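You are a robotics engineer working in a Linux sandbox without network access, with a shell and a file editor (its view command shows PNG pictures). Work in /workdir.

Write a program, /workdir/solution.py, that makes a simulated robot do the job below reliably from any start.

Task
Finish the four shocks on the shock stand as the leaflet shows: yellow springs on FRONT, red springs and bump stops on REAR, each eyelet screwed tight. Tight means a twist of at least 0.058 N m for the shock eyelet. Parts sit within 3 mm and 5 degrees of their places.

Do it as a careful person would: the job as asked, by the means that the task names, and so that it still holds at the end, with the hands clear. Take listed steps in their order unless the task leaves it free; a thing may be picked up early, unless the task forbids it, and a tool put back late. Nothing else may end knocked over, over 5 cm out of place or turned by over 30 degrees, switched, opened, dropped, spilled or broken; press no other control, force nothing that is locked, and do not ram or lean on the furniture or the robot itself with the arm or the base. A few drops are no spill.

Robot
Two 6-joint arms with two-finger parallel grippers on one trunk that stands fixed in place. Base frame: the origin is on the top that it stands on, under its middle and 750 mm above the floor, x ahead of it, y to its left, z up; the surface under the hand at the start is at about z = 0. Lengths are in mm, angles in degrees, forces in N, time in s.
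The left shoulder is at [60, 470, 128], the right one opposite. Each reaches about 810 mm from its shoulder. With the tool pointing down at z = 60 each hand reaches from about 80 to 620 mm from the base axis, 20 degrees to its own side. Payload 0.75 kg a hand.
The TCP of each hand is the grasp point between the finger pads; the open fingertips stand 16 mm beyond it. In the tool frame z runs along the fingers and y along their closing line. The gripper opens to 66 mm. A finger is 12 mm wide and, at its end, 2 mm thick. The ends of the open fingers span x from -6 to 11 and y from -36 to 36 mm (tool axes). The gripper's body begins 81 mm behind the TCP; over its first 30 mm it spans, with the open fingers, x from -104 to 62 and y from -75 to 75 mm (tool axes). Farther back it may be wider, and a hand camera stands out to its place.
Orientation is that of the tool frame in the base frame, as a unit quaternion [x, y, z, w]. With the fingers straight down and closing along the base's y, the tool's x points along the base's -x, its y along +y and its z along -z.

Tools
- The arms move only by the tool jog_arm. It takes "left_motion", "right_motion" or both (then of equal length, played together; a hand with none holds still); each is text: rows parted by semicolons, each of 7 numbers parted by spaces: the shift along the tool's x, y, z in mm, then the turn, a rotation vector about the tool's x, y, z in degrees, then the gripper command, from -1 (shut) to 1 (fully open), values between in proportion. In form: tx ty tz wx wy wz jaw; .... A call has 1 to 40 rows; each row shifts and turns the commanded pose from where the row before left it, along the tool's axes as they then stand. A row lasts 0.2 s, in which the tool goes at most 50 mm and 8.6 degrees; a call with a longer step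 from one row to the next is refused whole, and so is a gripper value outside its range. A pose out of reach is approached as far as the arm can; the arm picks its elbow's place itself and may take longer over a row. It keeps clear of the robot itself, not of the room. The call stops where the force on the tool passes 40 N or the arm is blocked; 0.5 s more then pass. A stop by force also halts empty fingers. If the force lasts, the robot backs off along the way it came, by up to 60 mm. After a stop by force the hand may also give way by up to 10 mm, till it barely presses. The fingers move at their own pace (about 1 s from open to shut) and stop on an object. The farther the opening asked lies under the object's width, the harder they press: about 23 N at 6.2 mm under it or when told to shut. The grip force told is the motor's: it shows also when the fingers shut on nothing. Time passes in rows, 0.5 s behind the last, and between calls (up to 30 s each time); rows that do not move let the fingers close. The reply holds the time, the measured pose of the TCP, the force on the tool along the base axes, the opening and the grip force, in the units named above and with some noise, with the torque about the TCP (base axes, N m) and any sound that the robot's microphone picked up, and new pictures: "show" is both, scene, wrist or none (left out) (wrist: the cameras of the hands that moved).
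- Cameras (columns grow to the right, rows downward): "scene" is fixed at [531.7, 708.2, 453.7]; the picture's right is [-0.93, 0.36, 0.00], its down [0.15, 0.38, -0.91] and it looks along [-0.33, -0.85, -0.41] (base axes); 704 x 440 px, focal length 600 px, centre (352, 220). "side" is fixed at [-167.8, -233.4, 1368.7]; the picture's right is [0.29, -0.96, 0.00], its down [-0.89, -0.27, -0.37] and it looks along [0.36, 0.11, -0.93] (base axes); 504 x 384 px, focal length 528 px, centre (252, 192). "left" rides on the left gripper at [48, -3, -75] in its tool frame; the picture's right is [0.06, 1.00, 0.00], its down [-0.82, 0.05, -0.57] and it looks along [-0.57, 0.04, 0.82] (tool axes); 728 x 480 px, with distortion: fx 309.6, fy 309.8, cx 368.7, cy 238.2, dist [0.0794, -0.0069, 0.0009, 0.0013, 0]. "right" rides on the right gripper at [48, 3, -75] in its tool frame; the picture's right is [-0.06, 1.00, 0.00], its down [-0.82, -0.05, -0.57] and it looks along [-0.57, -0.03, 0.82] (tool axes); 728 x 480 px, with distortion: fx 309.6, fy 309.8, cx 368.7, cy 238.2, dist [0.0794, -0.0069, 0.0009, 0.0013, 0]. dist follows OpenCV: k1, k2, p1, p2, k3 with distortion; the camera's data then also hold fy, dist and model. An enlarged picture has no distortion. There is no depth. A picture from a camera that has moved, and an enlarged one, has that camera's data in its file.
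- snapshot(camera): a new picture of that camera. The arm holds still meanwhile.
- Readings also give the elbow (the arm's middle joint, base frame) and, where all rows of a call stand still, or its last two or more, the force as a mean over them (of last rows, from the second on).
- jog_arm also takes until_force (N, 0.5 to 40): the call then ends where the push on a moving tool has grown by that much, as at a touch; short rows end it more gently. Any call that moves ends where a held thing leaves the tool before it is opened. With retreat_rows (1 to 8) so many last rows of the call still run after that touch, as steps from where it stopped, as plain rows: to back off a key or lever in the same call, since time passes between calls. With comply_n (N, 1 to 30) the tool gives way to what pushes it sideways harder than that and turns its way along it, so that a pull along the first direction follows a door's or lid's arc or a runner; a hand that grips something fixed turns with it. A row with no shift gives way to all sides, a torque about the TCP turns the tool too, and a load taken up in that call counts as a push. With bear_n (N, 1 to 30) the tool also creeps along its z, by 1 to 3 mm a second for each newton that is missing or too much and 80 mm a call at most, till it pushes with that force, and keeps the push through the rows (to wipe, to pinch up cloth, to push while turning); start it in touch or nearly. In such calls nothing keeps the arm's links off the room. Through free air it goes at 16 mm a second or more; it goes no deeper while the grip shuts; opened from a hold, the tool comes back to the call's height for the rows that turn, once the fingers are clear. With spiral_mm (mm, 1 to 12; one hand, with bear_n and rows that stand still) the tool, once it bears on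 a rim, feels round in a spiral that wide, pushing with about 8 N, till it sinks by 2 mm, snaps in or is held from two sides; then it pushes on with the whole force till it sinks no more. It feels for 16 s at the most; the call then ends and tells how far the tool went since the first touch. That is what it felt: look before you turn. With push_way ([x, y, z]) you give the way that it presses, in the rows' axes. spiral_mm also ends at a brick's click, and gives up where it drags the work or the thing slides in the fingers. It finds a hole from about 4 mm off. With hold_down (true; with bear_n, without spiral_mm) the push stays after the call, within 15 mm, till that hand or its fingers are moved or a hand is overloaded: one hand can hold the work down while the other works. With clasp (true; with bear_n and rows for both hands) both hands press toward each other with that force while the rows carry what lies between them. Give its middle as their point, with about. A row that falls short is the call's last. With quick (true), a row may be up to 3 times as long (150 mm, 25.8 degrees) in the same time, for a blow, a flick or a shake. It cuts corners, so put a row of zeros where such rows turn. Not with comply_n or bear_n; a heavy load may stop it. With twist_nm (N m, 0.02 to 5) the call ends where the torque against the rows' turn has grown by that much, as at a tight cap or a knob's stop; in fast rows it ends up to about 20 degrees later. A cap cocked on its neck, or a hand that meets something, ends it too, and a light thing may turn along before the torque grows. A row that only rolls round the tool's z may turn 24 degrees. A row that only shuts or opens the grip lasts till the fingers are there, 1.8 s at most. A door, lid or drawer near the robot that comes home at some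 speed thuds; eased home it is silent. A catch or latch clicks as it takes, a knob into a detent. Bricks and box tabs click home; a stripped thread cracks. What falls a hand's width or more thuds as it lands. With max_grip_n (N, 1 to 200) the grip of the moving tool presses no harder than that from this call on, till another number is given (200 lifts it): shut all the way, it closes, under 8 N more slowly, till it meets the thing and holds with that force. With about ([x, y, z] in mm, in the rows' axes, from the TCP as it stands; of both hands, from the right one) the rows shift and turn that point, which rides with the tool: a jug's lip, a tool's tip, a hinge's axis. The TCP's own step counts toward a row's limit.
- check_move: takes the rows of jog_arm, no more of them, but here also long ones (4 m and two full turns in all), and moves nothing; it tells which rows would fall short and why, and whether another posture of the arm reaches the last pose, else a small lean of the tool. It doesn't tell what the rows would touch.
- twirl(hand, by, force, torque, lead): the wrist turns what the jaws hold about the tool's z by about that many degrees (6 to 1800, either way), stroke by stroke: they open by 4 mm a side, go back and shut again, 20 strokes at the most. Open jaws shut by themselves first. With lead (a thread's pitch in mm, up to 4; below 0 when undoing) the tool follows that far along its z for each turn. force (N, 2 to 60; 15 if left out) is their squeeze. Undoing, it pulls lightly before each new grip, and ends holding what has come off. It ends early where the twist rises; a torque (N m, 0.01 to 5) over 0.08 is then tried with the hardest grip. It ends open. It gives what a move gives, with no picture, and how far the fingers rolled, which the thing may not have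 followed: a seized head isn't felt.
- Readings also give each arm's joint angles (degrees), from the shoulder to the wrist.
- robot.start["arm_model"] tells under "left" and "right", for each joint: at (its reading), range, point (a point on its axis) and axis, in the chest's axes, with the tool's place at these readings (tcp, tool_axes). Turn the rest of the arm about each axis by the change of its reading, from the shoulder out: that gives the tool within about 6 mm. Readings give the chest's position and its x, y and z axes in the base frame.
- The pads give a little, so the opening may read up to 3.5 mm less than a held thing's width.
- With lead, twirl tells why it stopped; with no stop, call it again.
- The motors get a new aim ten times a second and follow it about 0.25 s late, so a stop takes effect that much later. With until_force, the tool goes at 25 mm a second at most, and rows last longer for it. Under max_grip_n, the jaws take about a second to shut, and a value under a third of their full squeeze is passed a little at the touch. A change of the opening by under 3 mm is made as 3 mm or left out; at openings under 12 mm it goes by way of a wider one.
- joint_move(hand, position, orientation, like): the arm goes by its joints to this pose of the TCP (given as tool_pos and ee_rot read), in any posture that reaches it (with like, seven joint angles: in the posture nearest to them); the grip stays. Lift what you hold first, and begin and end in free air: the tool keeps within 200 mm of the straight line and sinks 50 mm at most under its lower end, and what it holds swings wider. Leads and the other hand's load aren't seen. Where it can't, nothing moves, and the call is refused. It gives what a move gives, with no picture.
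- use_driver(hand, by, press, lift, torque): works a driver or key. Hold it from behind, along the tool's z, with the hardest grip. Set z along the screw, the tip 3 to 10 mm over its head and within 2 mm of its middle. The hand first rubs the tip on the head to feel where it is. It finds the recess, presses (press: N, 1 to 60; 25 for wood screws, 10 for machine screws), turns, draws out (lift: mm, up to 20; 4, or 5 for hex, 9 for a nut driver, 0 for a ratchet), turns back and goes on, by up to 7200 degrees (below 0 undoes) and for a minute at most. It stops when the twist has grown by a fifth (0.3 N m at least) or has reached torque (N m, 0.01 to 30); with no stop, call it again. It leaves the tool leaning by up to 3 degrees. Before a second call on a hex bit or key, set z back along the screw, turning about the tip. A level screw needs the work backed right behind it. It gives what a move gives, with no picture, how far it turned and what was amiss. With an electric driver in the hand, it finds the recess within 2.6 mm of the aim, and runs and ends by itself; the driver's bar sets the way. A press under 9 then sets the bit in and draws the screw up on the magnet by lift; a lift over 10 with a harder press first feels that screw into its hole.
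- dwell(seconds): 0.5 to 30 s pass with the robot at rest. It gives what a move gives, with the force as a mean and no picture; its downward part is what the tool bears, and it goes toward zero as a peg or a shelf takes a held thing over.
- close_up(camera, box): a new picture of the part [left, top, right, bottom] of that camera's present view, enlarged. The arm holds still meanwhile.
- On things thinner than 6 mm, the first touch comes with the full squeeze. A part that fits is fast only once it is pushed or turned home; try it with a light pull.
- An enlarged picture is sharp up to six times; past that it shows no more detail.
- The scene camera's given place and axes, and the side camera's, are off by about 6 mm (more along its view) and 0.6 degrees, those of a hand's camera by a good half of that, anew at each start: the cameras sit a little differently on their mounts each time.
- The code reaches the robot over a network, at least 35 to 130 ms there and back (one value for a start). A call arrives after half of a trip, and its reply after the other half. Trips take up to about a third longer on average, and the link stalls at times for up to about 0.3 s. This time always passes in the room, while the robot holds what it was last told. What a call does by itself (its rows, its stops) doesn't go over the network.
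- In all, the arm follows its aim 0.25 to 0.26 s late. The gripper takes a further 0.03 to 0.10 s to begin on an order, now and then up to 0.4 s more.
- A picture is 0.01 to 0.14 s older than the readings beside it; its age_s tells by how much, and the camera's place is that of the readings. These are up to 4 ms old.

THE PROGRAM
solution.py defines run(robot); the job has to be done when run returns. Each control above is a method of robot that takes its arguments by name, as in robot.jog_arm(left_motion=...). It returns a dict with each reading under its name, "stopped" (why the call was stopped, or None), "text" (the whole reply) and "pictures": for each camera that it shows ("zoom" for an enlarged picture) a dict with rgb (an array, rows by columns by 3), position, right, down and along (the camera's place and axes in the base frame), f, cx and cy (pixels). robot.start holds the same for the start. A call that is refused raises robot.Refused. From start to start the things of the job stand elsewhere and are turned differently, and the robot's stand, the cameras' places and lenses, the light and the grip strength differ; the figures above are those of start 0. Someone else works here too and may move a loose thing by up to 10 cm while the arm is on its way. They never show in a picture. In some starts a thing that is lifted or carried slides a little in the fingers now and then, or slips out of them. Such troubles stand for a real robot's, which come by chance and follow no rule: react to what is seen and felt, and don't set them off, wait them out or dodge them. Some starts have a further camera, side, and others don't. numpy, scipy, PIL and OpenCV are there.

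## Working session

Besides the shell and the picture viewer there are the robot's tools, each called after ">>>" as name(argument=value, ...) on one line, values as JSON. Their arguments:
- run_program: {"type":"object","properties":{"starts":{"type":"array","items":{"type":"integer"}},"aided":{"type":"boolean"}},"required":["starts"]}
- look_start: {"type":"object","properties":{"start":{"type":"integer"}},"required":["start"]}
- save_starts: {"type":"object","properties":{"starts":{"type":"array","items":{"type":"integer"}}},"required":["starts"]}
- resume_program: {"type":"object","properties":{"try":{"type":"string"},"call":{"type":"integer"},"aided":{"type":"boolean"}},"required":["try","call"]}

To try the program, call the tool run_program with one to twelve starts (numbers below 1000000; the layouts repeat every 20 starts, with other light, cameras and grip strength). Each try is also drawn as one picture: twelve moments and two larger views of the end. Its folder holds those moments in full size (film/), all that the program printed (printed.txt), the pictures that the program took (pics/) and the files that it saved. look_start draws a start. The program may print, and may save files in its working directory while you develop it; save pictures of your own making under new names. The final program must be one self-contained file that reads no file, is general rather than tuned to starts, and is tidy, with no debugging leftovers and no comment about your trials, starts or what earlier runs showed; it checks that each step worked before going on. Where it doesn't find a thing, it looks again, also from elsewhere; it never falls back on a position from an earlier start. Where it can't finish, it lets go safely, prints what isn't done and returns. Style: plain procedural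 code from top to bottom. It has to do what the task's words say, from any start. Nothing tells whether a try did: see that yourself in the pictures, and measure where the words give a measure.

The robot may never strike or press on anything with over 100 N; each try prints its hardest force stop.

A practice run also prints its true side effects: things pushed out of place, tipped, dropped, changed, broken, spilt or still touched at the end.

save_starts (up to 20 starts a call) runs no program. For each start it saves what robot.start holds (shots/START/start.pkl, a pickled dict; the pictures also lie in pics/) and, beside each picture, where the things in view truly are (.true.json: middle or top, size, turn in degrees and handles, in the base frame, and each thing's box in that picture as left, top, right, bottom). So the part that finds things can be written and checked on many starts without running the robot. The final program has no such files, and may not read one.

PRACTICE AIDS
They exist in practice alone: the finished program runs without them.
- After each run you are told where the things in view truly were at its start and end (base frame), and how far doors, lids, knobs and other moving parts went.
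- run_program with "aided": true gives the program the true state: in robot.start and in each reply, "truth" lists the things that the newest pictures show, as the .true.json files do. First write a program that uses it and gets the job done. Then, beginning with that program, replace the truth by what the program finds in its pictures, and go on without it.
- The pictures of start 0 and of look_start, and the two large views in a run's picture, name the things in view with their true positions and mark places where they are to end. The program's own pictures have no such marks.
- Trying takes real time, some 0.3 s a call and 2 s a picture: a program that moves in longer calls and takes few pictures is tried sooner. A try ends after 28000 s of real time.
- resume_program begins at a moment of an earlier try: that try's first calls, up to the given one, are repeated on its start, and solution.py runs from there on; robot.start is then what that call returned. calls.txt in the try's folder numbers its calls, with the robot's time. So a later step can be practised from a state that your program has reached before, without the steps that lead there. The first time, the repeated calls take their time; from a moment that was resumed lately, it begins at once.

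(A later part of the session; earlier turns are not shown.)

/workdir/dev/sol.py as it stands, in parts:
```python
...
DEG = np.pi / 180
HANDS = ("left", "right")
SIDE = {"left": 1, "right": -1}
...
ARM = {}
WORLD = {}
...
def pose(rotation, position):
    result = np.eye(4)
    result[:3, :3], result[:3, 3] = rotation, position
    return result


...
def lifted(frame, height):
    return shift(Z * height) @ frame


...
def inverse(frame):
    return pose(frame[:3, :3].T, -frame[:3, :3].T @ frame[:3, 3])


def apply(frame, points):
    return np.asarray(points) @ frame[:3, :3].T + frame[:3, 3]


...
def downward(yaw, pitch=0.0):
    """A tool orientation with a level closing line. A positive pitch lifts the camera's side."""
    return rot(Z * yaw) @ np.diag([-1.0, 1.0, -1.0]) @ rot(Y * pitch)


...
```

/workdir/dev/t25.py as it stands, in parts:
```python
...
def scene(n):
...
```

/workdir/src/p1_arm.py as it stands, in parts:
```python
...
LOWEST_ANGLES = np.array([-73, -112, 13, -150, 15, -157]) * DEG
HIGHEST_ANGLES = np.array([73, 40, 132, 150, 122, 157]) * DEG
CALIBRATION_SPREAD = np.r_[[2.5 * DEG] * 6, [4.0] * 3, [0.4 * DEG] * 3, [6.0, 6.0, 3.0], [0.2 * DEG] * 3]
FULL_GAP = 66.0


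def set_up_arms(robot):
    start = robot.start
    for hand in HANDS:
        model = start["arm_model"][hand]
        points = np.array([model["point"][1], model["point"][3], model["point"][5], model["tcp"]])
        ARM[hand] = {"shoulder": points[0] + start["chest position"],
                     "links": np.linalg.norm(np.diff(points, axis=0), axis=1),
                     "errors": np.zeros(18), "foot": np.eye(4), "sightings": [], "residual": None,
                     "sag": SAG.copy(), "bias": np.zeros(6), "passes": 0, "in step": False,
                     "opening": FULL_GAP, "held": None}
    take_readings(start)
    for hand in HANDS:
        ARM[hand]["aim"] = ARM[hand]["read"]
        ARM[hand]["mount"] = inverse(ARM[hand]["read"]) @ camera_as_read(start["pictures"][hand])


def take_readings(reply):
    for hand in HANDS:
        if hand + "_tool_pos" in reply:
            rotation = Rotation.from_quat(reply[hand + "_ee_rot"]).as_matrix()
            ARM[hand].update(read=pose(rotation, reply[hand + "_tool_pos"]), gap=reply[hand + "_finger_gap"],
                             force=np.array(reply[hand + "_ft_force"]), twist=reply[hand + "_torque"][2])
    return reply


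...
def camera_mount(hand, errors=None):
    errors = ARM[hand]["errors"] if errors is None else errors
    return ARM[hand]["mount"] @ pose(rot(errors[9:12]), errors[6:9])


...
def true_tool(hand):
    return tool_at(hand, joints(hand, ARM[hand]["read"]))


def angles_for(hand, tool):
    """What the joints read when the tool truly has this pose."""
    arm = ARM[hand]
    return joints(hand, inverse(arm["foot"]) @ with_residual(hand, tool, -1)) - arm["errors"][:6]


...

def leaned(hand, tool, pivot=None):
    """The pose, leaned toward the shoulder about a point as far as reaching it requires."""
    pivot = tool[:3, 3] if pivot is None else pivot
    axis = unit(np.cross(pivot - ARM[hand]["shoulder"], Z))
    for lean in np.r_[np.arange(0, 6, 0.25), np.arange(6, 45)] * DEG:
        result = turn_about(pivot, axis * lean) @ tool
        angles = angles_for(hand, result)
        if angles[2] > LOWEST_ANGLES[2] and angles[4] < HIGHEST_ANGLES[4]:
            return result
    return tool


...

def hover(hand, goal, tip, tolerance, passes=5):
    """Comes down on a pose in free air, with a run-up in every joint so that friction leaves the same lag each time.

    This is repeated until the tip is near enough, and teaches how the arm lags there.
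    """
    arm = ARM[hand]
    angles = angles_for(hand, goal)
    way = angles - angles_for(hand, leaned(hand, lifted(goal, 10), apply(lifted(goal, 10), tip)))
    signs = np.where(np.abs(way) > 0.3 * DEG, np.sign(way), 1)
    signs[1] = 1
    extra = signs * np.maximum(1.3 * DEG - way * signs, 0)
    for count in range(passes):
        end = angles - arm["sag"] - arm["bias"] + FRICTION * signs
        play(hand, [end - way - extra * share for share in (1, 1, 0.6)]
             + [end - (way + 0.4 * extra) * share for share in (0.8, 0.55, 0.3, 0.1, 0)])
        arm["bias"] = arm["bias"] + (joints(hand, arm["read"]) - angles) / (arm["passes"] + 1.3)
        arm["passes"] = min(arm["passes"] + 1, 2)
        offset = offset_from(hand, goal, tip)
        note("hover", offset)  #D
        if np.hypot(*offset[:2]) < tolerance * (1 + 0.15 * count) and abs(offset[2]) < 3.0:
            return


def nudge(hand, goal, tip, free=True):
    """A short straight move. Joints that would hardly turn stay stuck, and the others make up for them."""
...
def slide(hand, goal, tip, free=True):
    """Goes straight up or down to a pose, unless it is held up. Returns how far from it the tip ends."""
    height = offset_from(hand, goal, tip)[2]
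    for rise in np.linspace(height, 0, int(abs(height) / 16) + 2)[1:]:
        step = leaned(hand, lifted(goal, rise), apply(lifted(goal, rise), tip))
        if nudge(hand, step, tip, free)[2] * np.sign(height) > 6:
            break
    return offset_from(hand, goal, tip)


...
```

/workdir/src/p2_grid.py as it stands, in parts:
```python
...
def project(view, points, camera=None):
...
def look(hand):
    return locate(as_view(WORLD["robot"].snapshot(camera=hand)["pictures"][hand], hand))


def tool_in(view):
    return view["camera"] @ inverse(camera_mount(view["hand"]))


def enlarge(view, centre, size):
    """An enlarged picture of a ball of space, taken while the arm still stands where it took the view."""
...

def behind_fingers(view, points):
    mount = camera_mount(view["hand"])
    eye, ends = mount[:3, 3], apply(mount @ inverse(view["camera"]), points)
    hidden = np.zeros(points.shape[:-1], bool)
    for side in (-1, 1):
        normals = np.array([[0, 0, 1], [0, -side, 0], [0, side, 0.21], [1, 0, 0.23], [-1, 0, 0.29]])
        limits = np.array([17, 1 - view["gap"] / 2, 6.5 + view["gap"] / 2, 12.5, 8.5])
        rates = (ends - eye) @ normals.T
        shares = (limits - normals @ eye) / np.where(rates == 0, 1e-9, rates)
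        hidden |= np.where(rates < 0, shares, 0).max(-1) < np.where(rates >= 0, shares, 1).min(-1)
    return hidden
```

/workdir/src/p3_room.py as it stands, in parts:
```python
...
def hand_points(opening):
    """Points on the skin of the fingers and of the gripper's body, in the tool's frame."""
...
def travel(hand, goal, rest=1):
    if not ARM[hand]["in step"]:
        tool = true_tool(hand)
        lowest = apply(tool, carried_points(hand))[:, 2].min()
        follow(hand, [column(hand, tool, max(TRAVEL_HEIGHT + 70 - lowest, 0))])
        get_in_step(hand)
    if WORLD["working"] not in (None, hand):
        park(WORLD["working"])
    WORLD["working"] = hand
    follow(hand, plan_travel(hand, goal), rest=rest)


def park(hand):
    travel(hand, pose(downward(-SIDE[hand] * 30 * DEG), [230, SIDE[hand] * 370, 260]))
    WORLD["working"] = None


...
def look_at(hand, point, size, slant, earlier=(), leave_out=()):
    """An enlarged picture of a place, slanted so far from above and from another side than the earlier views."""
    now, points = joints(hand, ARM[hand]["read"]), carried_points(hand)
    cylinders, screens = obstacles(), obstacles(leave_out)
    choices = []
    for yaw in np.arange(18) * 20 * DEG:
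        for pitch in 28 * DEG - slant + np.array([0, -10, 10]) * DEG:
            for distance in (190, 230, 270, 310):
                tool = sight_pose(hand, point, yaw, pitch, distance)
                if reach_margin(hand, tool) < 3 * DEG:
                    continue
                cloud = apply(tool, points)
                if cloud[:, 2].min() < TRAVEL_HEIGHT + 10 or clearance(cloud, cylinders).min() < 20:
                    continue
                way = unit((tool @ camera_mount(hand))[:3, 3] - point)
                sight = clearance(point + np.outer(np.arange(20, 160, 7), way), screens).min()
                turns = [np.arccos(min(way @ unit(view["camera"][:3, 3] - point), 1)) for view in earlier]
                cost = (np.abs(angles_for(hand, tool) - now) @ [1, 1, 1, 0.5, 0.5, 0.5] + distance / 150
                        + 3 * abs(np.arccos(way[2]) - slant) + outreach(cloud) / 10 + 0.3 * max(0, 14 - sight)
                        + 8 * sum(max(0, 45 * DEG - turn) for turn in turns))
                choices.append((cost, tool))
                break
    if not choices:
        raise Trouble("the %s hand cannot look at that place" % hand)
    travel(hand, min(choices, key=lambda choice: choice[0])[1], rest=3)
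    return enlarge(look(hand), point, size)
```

```bash
cd /workdir && cat src/p8_screw.py src/p9_run.py build.py dev/hooks.py dev/r1.py dev/lg.sh dev/off.py dev/k.py dev/t25.py
```

```text
# ---------------------------------------------------------------- screwing the eyelets on

THREAD_LENGTH = 4 * 360 * DEG
SCREW_GRIP = 12
SCREW_OPENING = 27.0
RING_MIDDLE = np.array([0.0, 0.0, 14.5])


def roll(hand, opening, turn):
    """Opens or shuts the fingers, and then turns the tool about its own axis."""
    arm, count = ARM[hand], int(abs(turn) / (23.5 * DEG)) + 1
    arm.update(opening=opening, aim=arm["aim"] @ pose(rot(Z * turn), [0, 0, 0]))
    stop = jog(hand, [np.zeros(6)] + [np.r_[np.zeros(5), turn / DEG / count]] * count, max_grip_n=SCREW_GRIP)
    if stop:
        raise Trouble("the %s arm was stopped at an eyelet: %s" % (hand, stop))


def ring_grip(hand, shock):
    """The pose of the tool that has its axis on the shaft and its pads on the flats of the eyelet's ring."""
    ring = np.r_[shock["foot"][:2], seat_level("eyelet", shock) + 22]
    tools = [leaned(hand, pose(downward(shock["ring"] + half), ring + RING_MIDDLE), ring) for half in (0, np.pi)]
    return min(tools, key=lambda tool: abs(angles_for(hand, tool)[5]))


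def settle_on_ring(hand, shock):
    """Brings the open fingers back onto the shaft's axis if they have strayed, and takes the strain off the joints."""
    arm, grip = ARM[hand], ring_grip(hand, shock)
    for _ in range(3):
        offset = offset_from(hand, grip, RING_MIDDLE)
        if np.hypot(*offset[:2]) < 1.3 and abs(offset[2]) < 2:
            break
        nudge(hand, leaned(hand, lifted(grip, 7), apply(lifted(grip, 7), RING_MIDDLE)), RING_MIDDLE, False)
        nudge(hand, grip, RING_MIDDLE, False)
    play(hand, [joints(hand, arm["read"]) - arm["sag"] - arm["bias"]])


def turn_until_tight(hand, shock):
    """Turns the ring by half turns, and near the thread's end by small steps, until its twist forces the jaws apart.

    At this squeeze they give way at about twice the twist that is asked for.
    """
    arm, gaps = ARM[hand], []
    roll(hand, 0.0, 0.0)
    while shock["turned"] < 2 * THREAD_LENGTH:
        note("screw", shock["turned"] / DEG, joints(hand, arm["read"])[5] / DEG, arm["gap"], arm["twist"], offset_from(hand, ring_grip(hand, shock), RING_MIDDLE), arm["force"])  #D
        if gaps and arm["gap"] > np.median(gaps) + 0.9:
            return
        if not 4.5 < arm["gap"] < 8.5:
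            raise Trouble("the fingers are not on the flats of the eyelet")
        gaps.append(arm["gap"])
        ahead, spin = THREAD_LENGTH - 12 * DEG - shock["turned"], joints(hand, arm["aim"])[5]
        if spin > (60 if ahead > 30 * DEG else 130) * DEG:
            roll(hand, SCREW_OPENING, -np.pi)
            shock["ring"], spin = heading(true_tool(hand)), spin - np.pi
            if np.abs(offset_from(hand, ring_grip(hand, shock), RING_MIDDLE) * [1, 1, 0.6]).max() > 1.5:
                settle_on_ring(hand, shock)
                spin = joints(hand, arm["aim"])[5]
        step = min(ahead, 95 * DEG - spin) if ahead > 30 * DEG else max(ahead, 5 * DEG) if ahead > -60 * DEG else 25 * DEG
        roll(hand, 0.0, step)
        shock["turned"] += step
    raise Trouble("the eyelet turns without getting tight")


def screw_on(shock):
    """Screws a shock's eyelet tight, and looks whether it has come all the way down."""
    hand, seat = hand_beside(shock), seat_level("eyelet", shock)
    ARM[hand]["opening"] = SCREW_OPENING
    travel(hand, leaned(hand, lifted(ring_grip(hand, shock), 26)), rest=3)
    view = enlarge(look(hand), np.r_[shock["foot"][:2], seat], 110)
    fit_stand([view], 3)
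    frame, _, share = pose_on_shock("eyelet", shock, [view], [seat + 2], [np.zeros(3)])
    grip = ring_grip(hand, shock)
    hover(hand, leaned(hand, lifted(grip, 11), apply(lifted(grip, 11), RING_MIDDLE)), RING_MIDDLE, 1.0)
    slide(hand, grip, RING_MIDDLE, False)
    settle_on_ring(hand, shock)
    turn_until_tight(hand, shock)
    set_opening(hand, SCREW_OPENING)
    slide(hand, lifted(true_tool(hand), 15), RING_MIDDLE, False)
    frame = inspect(hand, "eyelet", shock)
    if frame is None or frame[2, 3] - SHAPES["eyelet"]["height"] / 2 > seat + 1.6:
        raise Trouble("the eyelet is not down on its cup")
    shock["tight"] = True
# ---------------------------------------------------------------- the job

def set_up(robot):
    set_up_arms(robot)
    unknown = (np.array([200.0, -400.0]), np.array([500.0, 400.0]))
    WORLD.update({"robot": robot, "board": unknown, "stand": unknown, "stand found": False, "shocks": [], "parts": [],
                  "lumps": [[350.0, 0.0, 250.0, 150.0]], "leaflet": (515.0, -400.0, 400.0), "pegs": None,
                  "searched": [], "lost": [], "surveys": 0, "working": None})
    for hand in HANDS:
        get_in_step(hand)
        park(hand)
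import sys,glob,re
parts=sorted(glob.glob('/workdir/src/p*.py'))
s='\n\n'.join(open(p).read().rstrip('\n')+'\n' for p in parts)
open('/workdir/dev/sol.py','w').write(s)
if sys.argv[1:]==['final']:
    s=re.sub(r'\n{4,}','\n\n\n',''.join(l for l in s.splitlines(True) if not l.rstrip().endswith('#D')))
else:
    for t in sys.argv[1:]: s+='\n\n'+open('/workdir/dev/'+t+'.py').read()
open('/workdir/solution.py','w').write(s)
import pickle as _pk, time as _tm, os, traceback
np.set_printoptions(precision=2, suppress=True, linewidth=200, sign=' ', floatmode='fixed')
def dump(name,obj): _pk.dump(obj,open(name,'wb'))
def state(): return {'ARM':ARM,'WORLD':{k:v for k,v in WORLD.items() if k!='robot'}}
def start_no(): return int(os.getcwd().split('start')[-1].split('_')[0])
def restore(robot,path):
    x=_pk.load(open('/workdir/runs/'+path,'rb')); ARM.update(x[0]['ARM']); WORLD.update(x[0]['WORLD']); WORLD['robot']=robot; return x[1:]
def brief(r): return ' | '.join(l for l in r['text'].split('\n') if not l.startswith(('left','chest','right','clock')))
_T0=_tm.time(); CALLS=[0,0.0]; KEPT=[0]
def _f(x): return '%.2f'%x if isinstance(x,(float,np.floating)) else '('+' '.join(map(_f,x))+')' if isinstance(x,tuple) else str(x)
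def note(*a):
    with open('log.txt','a') as f: f.write('%4d %4.0f %s\n'%(CALLS[0],_tm.time()-_T0,' '.join(map(_f,a))))
def keep(tag,part,views,frame):
    KEPT[0]+=1; os.makedirs('kept',exist_ok=True)
    vs=[{k:(cv2.imencode('.jpg',v[k],[1,96])[1] if k=='rgb' else v[k]) for k in v if k not in('edges','mat')} for v in views]
    dump('kept/%04d_%s.pkl'%(CALLS[0],tag),(part,vs,frame,{h:{k:ARM[h][k] for k in('mount','errors')} for h in HANDS},{k:WORLD.get(k) for k in('shocks','stand frame','board')}))
class Spy:
    def __init__(s,r,n=0): s.r=r; s.Refused=r.Refused; s.start=r.start; s.last=None; CALLS[0]=n
    def __getattr__(s,n):
        def f(**k):
            CALLS[0]+=1; r=getattr(s.r,n)(**k); s.last=r
            if r.get('stopped') or r.get('sound'): note('!!',n,brief(r)[:300])
            return r
        return f
def checkpoint(name): note('== checkpoint',name); dump('%s.pkl'%name,(state(),CALLS[0]))
def resume(robot,path):
    n,=restore(robot,path); WORLD['robot']=Spy(robot,n)
_survey=survey
def survey():
    if WORLD['surveys']>=4: raise RuntimeError('too many surveys')
    note('SURVEY'); _survey()
def work(steps):
    try:
        for kind in steps:
            for shock in sorted(missing(kind),key=lambda s:s['foot'][1]):
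                for i in range(6):
                    if kind in shock['parts']: break
                    try: recover(shock); bring_part(kind,shock)
                    except Trouble as e: note('TROUBLE',e)
                else: raise Trouble('gave up')
                checkpoint('%s%d'%(kind.replace(' ',''),shock['along']))
                if kind=='eyelet': screw_on(shock); checkpoint('tight%d'%shock['along'])
        park(WORLD['working'])
    except Exception: note(traceback.format_exc()); checkpoint('fail')
def run(robot):
    set_up(Spy(robot)); survey(); checkpoint('survey')
    note(np.array(WORLD['lumps']).tolist(),WORLD['leaflet'])
    work(STEPS)
#!/bin/bash
# usage: lg.sh run [from] [to] : condensed log
awk -v a=${2:-0} -v b=${3:-99999} '($1+0>=a && $1+0<=b) || $1 !~ /^[0-9]+$/' /workdir/runs/$1/log.txt | grep -vE "^ *[0-9]+ +[0-9]+ (hover|nudge|shut|last look|grip)" | sed -E 's/ +/ /g; s/\[ /[/g; s/0\.00/0/g' | cut -c1-${W:-150}
import sys,pickle,glob,json,time; sys.path.insert(0,'/workdir/dev')
from sol import *
import sol
from sheet import sheet
from PIL import Image
np.set_printoptions(precision=2, suppress=True, linewidth=170, sign=' ', floatmode='fixed')
def load(path):
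    x=pickle.load(open(path,'rb')); ARM.update(x[0]['ARM']); WORLD.clear(); WORLD.update(x[0]['WORLD']); return x[1:]
def gamma(rgb,g=0.6): return (255*(rgb/255.)**g).astype(np.uint8)
RUNS={n:glob.glob('/workdir/runs/02[34]_start%d'%n)[0] for n in range(20,40)}
def close(n): return pickle.load(open(RUNS[n]+'/close.pkl','rb'))
def crop(v,P,size,out=440):
    u,w=project(v,np.asarray(P,float)); half=0.5*size*v['f']/np.linalg.norm(P-v['camera'][:3,3]); s=out/(2*half)
    M=np.array([[s,0,-s*(u-half)],[0,s,-s*(w-half)]]); return cv2.warpAffine(v['rgb'],M,(out,out),flags=cv2.INTER_CUBIC),M
def tiles(ims,name,cols,labels=None):
    h,w=ims[0].shape[:2]; rows=(len(ims)+cols-1)//cols; W=np.zeros((h*rows,w*cols,3),np.uint8)
    for i,m in enumerate(ims):
        m=m.copy()
        if labels: cv2.putText(m,str(labels[i]),(3,13),cv2.FONT_HERSHEY_SIMPLEX,0.42,(255,255,0),1,cv2.LINE_AA)
        W[h*(i//cols):h*(i//cols+1),w*(i%cols):w*(i%cols+1)]=m
    Image.fromarray(W).save('/workdir/v/'+name+'.png')
def overlay(v,shape,frame,size,out=300,g=0.7,centre=None,screens=(),dots=True):
    im,M=crop(v,frame[:3,3] if centre is None else centre,size,out); im=gamma(im,g).copy()
    p,_,_=visible_edges(shape,frame,v,screens)
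    for u in project(v,p)@M[:,:2].T+M[:,2]:
        cv2.circle(im,(int(u[0]*16),int(u[1]*16)),14,(255,0,255),-1,cv2.LINE_AA,4)
    return im
def levels_at(P):
    d=beyond_box(np.asarray(P),WORLD['board']); return [l for l,ok in ((0,d>-8),(16,d<8)) if ok]
def tilt(f): return np.arccos(np.clip(f[2,2],-1,1))/DEG
from off import *
def kept(path):
    part,vs,frame,arms,w=pickle.load(open(path if path.startswith('/') else '/workdir/runs/'+path,'rb'))
    for v in vs: v['rgb']=cv2.imdecode(v['rgb'],1)
    for h in arms: ARM.setdefault(h,{}).update(arms[h])
    WORLD.update(w); return part,vs,frame
from off import *
cv2.setNumThreads(1)
import os
def scene(n):
    V,off=load(RUNS[n]+'/survey2.pkl'); b,M,T,c=pickle.load(open('/workdir/v/m%d.pkl'%n,'rb'))
    if os.path.exists('/workdir/v/parts%d.pkl'%n): parts=pickle.load(open('/workdir/v/parts%d.pkl'%n,'rb'))
    else:
        odd=[(p,vs) for p,vs in close(n) if p['kind']!='shock']; parts=[]
        for p in WORLD['parts']:
            f=p['pose']; t=p['truth']
            if t['tilt']!=0 or p['kind']=='eyelet':
                m=[vs for q,vs in odd if np.allclose(q['pose'],f)]
                if m and len(m[0])==2:
                    for v in m[0]:
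                        if v['cx']%1==0 or 1: pass
                    f=find_pose(p['kind'],m[0],f[:3,3],levels_at(f[:3,3]),5)[0]
                    if p['kind'] not in('cup','eyelet') and f[2,2]<0: f=f@HALF_TURN
                else: f=f@pose(rot(Z*np.random.rand()*3),[0,0,0])
            parts.append({'kind':p['kind'],'pose':f,'strength':1})
        for d in (-276,276):
            for x in (0,-80):
                if sum(p['kind']=='eyelet' for p in parts)<4 and not any(p['kind']=='eyelet' and np.linalg.norm(p['pose'][:2,3]-c-[x,d])<30 for p in parts): parts.append({'kind':'eyelet','pose':pose(rot(Z*np.random.rand()*3),[*c+[x,d],30.2]),'strength':1})
        pickle.dump(parts,open('/workdir/v/parts%d.pkl'%n,'wb'))
    WORLD.update(board=b,parts=parts,lumps=[[*c+[80,d],10,PEG_TOP] for d in(-218,-160,160,218) if min(np.linalg.norm(p['pose'][:2,3]-c-[80,d]) for p in parts)>10],working=None,shocks=[{"kind": "REAR" if a < 0 else "FRONT", "along": a, "parts": {}} for a in SHOCK_PLACES])
    WORLD.update(pegs=[p['pose'][:2,3] for p in parts if p['kind'] not in('cup','collar')],leaflet=(c[0]+175,c[1]-230,c[1]+230))
    for p in parts: p['failed grips']=[]
    place_stand(shift([*c,STAND_Z]))
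if __name__=='__main__':
  for n in map(int,sys.argv[1:]):
    scene(n); out=[]; t0=time.time()
    for kind in STEPS:
        for shock in sorted(missing(kind),key=lambda s:s['foot'][1]):
            ps=[p for p in WORLD['parts'] if p['kind']==kind]
            if not ps: shock['parts'][kind]=seat_level(kind,shock); continue
            part=min(ps,key=lambda p:p['pose'][1,3]); txt=''; tl=tilt_of(part['pose'])/DEG
            for i in range(4):
                try: hand,grip=choose_grip(part,shock)
                except Trouble as e: txt+=' FAIL %s'%part['pose'][:3,3].round(); forget(part); break
                WORLD['working']=hand; held=as_held(part,grip); forget(part); cost,yaw,rel=plan_mounting(hand,held,shock); txt+=' %s%d'%(hand[0],round(pitch_of(grip)/DEG))
                if yaw is not None: txt+='>M%.1f/%d'%(cost,rel-seat_level(kind,shock)); break
                cost,spot,yaw,tilt_=plan_setting_down(hand,held,free_spots((hand,hand_beside(shock)))); T=placing(held,yaw,tilt_,spot)
                txt+='>S%.1f(%d,%d t%d p%d)'%(cost,*spot[:2],round(tilt_/DEG),round(pitch_of(T)/DEG)); f=T@held['pose']
                if abs(tilt_)<1: f[:3,:3]=align(f[:3,2],Z)@f[:3,:3]; f[2,3]=MAT_Z+SHAPES[kind]['height']/2
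                part={'kind':kind,'pose':f,'strength':np.inf,'failed grips':[]}; WORLD['parts'].append(part)
            shock['parts'][kind]=seat_level(kind,shock); out+=['%s%s%s'%(kind[:3],'[%d]'%tl if tl>5 else '',txt)] if tl>5 or 'S' in txt or 'FAIL' in txt or cost>2.6 else []
    print(n,'%.0fs'%(time.time()-t0),'; '.join(out))
```

```bash
cd /workdir && grep -E " screw " runs/029_start1/log.txt | sed -E 's/ +/ /g; s/\[ /[/g' | cut -c1-110 | head -48; tail -5 runs/029_start1/calls.txt | cut -c1-200; ls runs/029_start1/kept | wc -l
```

```text
 662 855 screw 0.00 -38.74 6.00 -0.04 [0.52 -0.87 0.70] [1.70 2.30 3.60]
 663 859 screw 134.11 95.16 6.00 0.04 [0.73 -0.95 0.70] [1.90 1.80 4.40]
 665 866 screw 314.11 94.87 6.10 0.05 [0.94 -1.03 0.42] [0.40 -0.90 1.60]
 672 874 screw 493.82 94.81 6.10 0.07 [0.58 -0.70 -0.44] [-0.40 -0.20 0.50]
 681 883 screw 673.39 94.87 6.20 0.09 [0.70 -1.06 -3.71] [-0.10 -0.90 0.00]
 690 892 screw 852.77 95.14 6.20 0.09 [0.86 -1.13 3.09] [-0.50 -1.80 -0.10]
 699 901 screw 1032.43 94.96 6.20 0.07 [-0.90 0.09 -3.84] [-0.80 -2.10 0.50]
 704 908 screw 1212.10 95.05 6.20 0.07 [-0.09 -0.61 -1.74] [-0.20 -1.70 0.60]
 706 914 screw 1392.10 94.92 6.10 0.07 [0.02 -0.81 -1.34] [2.50 4.30 2.90]
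 708 918 screw 1428.00 -49.26 6.10 0.07 [-0.06 -0.42 -1.49] [4.60 4.00 6.70]
 709 920 screw 1433.00 -44.22 6.10 0.09 [-0.08 -0.43 -1.52] [-0.50 -1.40 0.60]
 710 922 screw 1438.00 -39.45 6.10 0.11 [-0.00 -0.43 -1.54] [-1.60 -1.60 -0.40]
 711 924 screw 1443.00 -34.00 6.10 0.09 [0.01 -0.45 -1.54] [-1.60 -1.90 0.20]
 712 925 screw 1448.00 -29.38 6.10 0.10 [0.02 -0.45 -1.52] [-1.40 -1.60 0.10]
 713 927 screw 1453.00 -24.25 6.10 0.08 [0.04 -0.43 -1.48] [-1.10 -2.50 -1.20]
 714 929 screw 1458.00 -19.29 6.10 0.09 [0.05 -0.43 -1.45] [-1.20 -2.90 0.70]
 715 931 screw 1463.00 -14.19 6.10 0.16 [0.07 -0.56 -1.34] [-2.00 -2.80 0.50]
 716 932 screw 1468.00 -9.45 6.10 0.13 [0.19 -0.55 -1.41] [-1.10 -1.90 0.40]
 717 934 screw 1473.00 -4.21 6.10 0.18 [0.21 -0.54 -1.29] [-1.00 -1.50 0.00]
 718 936 screw 1478.00 0.70 6.20 0.16 [0.20 -0.54 -1.28] [-0.10 -2.10 -0.20]
 719 938 screw 1483.00 5.64 6.20 0.26 [0.24 -0.62 -1.25] [-1.60 -1.60 -0.40]
 720 940 screw 1488.00 10.28 6.20 0.23 [0.23 -0.66 -1.27] [-0.80 -2.40 0.30]
 721 942 screw 1513.00 35.29 8.20 0.33 [0.12 -1.28 -1.38] [-0.60 -0.70 0.80]
1105 1583 screw 0.00 29.72 10.30 0.00 [1.15 -1.93 -12.78] [4.30 -6.30 2.20]
1101 2187.5 s jog_arm
1102 2188.9 s jog_arm
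1103 2190.2 s jog_arm
1104 2191.2 s jog_arm
1105 2193.6 s jog_arm
100
```

```bash
cd /workdir && cat dev/t30.py | head -40; cat dev/t26.py | head -30; cat dev/t31.py | head -30
```

```text
from off import *
cv2.setNumThreads(1)
res={}
for n in map(int,sys.argv[1:]):
    V,off=load(RUNS[n]+'/survey2.pkl'); WORLD['board']=pickle.load(open('/workdir/v/m%d.pkl'%n,'rb'))[0]
    for p,vs in close(n):
        if p['kind']=='shock' or len(vs)<2: continue
        f,score,share=find_pose(p['kind'],vs,p['pose'][:3,3],levels_at(p['pose'][:3,3]),5)
        res.setdefault(p['kind'],[]).append('%d:%d/%.2f%s'%(n,score,share,'(t%d)'%tilt(f) if 5<tilt(f)<175 else ''))
for k in res: print(k,' '.join(res[k]))
from t25 import *
scene(35); p=[p for p in WORLD['parts'] if p['kind']=='cup' and tilt_of(p['pose'])>1][0]; print(p['pose'],WORLD['board'])
f=p['pose']; pts=hand_points(38); cyl=obstacles([p])
for yaw in np.arctan2(f[1,2],f[0,2])+np.array([0,np.pi]):
    for pitch in (-56,-44,-27,-9,0,9,27,42):
        c,T=grip_pose(p,yaw,pitch*DEG); cloud=apply(T,pts)
        print('%4.0f %3d cover %.2f low %.1f edge %.1f eff %.1f'%(yaw/DEG,pitch,c,cloud[:,2].min(),apart(beyond_box(cloud, WORLD["board"]), cloud[:, 2] - MAT_Z).min(),effort('left',T,35,pts,cyl)))
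from k import *
ims=[]
for f in ('029_start0/views1.pkl','029_start0/views2.pkl','029_start1/views1.pkl'):
    V,=load('/workdir/runs/'+f)
    m=mosaic(V,STAND_Z); c=-75 if 'start0' in f else 25
    i0=int((350-70-90)/CELL); j0=int((c-160+570)/CELL)
    ims.append(cv2.resize(np.uint8(np.clip(np.exp(m[i0:i0+94,j0:j0+214])*150,0,255)),None,fx=3,fy=3,interpolation=cv2.INTER_CUBIC))
part,vs,frame=kept('029_start0/kept/0621_examine.pkl')
row=np.hstack([cv2.resize(overlay(v,SHAPES['cup'],frame,70,321),(321,282)) for v in vs]); ims.append(row)
tiles(ims,'a',2)
V,=load('/workdir/runs/029_start0/views2.pkl'); low,high=(mosaic(V,ground_level(CELLS)+h) for h in (6,24)); m=likeness(low,high)['cup']
for i in range(7): print(strongest_spot(m,23))
```

```bash
cd /workdir && python3 - <<'EOF'
import re
def sub(path, old, new, count=1):
    s=open(path).read()
    assert old in s, (path, old)
    open(path,'w').write(s.replace(old,new,count))
p='src/p1_arm.py'
sub(p,'''FULL_GAP = 66.0
''','''STEADY_BEND = 28 * DEG
FULL_GAP = 66.0
''')
sub(p,'''"opening": FULL_GAP, "held": None}''','''"opening": FULL_GAP, "held": None, "outlook": None}''')
sub(p,'''force=np.array(reply[hand + "_ft_force"]), twist=reply[hand + "_torque"][2])''','''force=np.array(reply[hand + "_ft_force"]), twist=reply[hand + "_torque"] @ rotation[:, 2])''')
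sub(p,'''def leaned(hand, tool, pivot=None):
    """The pose, leaned toward the shoulder about a point as far as reaching it requires."""
''','''def leaned(hand, tool, pivot=None, bend=0.0, give=0.0):
    """The pose, leaned toward the shoulder about a point as far as reaching it requires.

    A nearly straight elbow is unsteady, so a bend may be asked for, less give times the lean that it costs.
    """
''')
sub(p,'''        if angles[2] > LOWEST_ANGLES[2] and angles[4] < HIGHEST_ANGLES[4]:
            return result
    return tool
''','''        if angles[2] > max(LOWEST_ANGLES[2], bend - give * lean) and angles[4] < HIGHEST_ANGLES[4]:
            return result
    return tool


def raised(hand, goal, tip, rise):
    """The pose with the tip straight above its place in a goal, for which the elbow need not get much straighter."""
    above = lifted(goal, rise)
    return leaned(hand, above, apply(above, tip), min(angles_for(hand, goal)[2], STEADY_BEND) - 3 * DEG)
''')
sub(p,'''def hover(hand, goal, tip, tolerance, passes=5):''','''def hover(hand, goal, tip, tolerance, passes=8):''')
sub(p,'''    This is repeated until the tip is near enough, and teaches how the arm lags there.
''','''    This is repeated until the tip is near enough, and teaches how the arm lags there. Returns whether it is.
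''')
sub(p,'''angles_for(hand, leaned(hand, lifted(goal, 10), apply(lifted(goal, 10), tip)))''','''angles_for(hand, raised(hand, goal, tip, 10))''')
sub(p,'''        if np.hypot(*offset[:2]) < tolerance * (1 + 0.15 * count) and abs(offset[2]) < 3.0:
            return
''','''        if np.hypot(*offset[:2]) < tolerance * (1 + 0.12 * count) and -2.5 < offset[2] < 4:
            return True
    return False
''')
sub(p,'''        step = leaned(hand, lifted(goal, rise), apply(lifted(goal, rise), tip))
        if nudge(hand, step, tip, free)[2] * np.sign(height) > 6:''','''        if nudge(hand, raised(hand, goal, tip, rise), tip, free)[2] * np.sign(height) > 6:''')

p='src/p2_grid.py'
s=open(p).read()
i=s.index('def behind_fingers')
s=s[:i]+'''def look_across(hand, centre, size):
    """An enlarged picture of a hand's work, from the camera of the other hand, which is parked."""
    other = HANDS[hand == "left"]
    ARM[other]["outlook"] = ARM[other]["outlook"] or look(other)
    return dict(enlarge(ARM[other]["outlook"], centre, size), watched=[(true_tool(hand), ARM[hand]["gap"])])


def look_twice(hand, centre, size):
    """Enlarged pictures of a place from a hand's own camera and from across the board."""
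    return [enlarge(look(hand), centre, size), look_across(hand, centre, size)]


def behind_fingers(view, points):
    hidden = np.zeros(points.shape[:-1], bool)
    for tool, gap in [(tool_in(view), view["gap"])] + view.get("watched", []):
        eye, ends = apply(inverse(tool), view["camera"][:3, 3]), apply(inverse(tool), points)
        for side in (-1, 1):
            normals = np.array([[0, 0, 1], [0, -side, 0], [0, side, 0.21], [1, 0, 0.23], [-1, 0, 0.29]])
            limits = np.array([17, 1 - gap / 2, 6.5 + gap / 2, 12.5, 8.5])
            rates = (ends - eye) @ normals.T
            shares = (limits - normals @ eye) / np.where(rates == 0, 1e-9, rates)
            hidden |= np.where(rates < 0, shares, 0).max(-1) < np.where(rates >= 0, shares, 1).min(-1)
    return hidden
'''
open(p,'w').write(s)

p='src/p3_room.py'
sub(p,'''    WORLD["working"] = hand
    follow''','''    WORLD["working"], ARM[hand]["outlook"] = hand, None
    follow''')
sub(p,'''def park(hand):
    travel(hand, pose(downward(-SIDE[hand] * 30 * DEG), [230, SIDE[hand] * 370, 260]))
''','''def park(hand):
    """Takes a hand out of the way, to where its camera looks along the board."""
    travel(hand, pose(downward(-SIDE[hand] * 98 * DEG, -18 * DEG), [415, SIDE[hand] * 345, 255]), rest=3)
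''')
sub(p,'''for distance in (190, 230, 270, 310):''','''for distance in (190, 230, 270, 310, 360):''')
EOF
python3 build.py && cat > dev/t32.py <<'EOF'
from t25 import *
scene(21)
for h in HANDS:
    T=pose(downward(-SIDE[h] * 98 * DEG, -18 * DEG), [415, SIDE[h] * 345, 255])
    C=T@camera_mount(h); print(h,angles_for(h,T)/DEG,C[:3,3],C[:3,2]); P=apply(T,hand_points(30)); print(P.min(0),P.max(0))
    v={'f':309.6,'cx':368,'cy':238,'camera':C,'hand':h,'gap':66}
    pts=np.array([[350,y,z] for y in(-159,0,109) for z in(50,150,230)],float); print(project(v,pts).round().tolist(),behind_fingers(v,pts))
EOF
python3 dev/t32.py
```

```text
left [ -9.88 -76.74  72.92 -19.92  93.06  85.74] [ 420.62  410.73  311.61] [-0.07 -0.80 -0.60]
[ 339.05  262.61  237.37] [ 496.33  448.46  471.84]
[[358.0, 306.0], [356.0, 357.0], [354.0, 408.0], [347.0, 263.0], [343.0, 324.0], [339.0, 387.0], [336.0, 218.0], [329.0, 287.0], [321.0, 362.0]] [False False False False False False False False False]
right [  9.27 -75.29  71.26  17.73  96.28 -89.54] [ 424.22 -410.95  309.62] [-0.08  0.80 -0.60]
[ 339.05 -448.46  237.37] [ 498.35 -262.61  471.84]
[[410.0, 191.0], [420.0, 264.0], [431.0, 347.0], [391.0, 264.0], [395.0, 325.0], [399.0, 388.0], [382.0, 295.0], [385.0, 349.0], [388.0, 403.0]] [False False False False False False False False False]
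```

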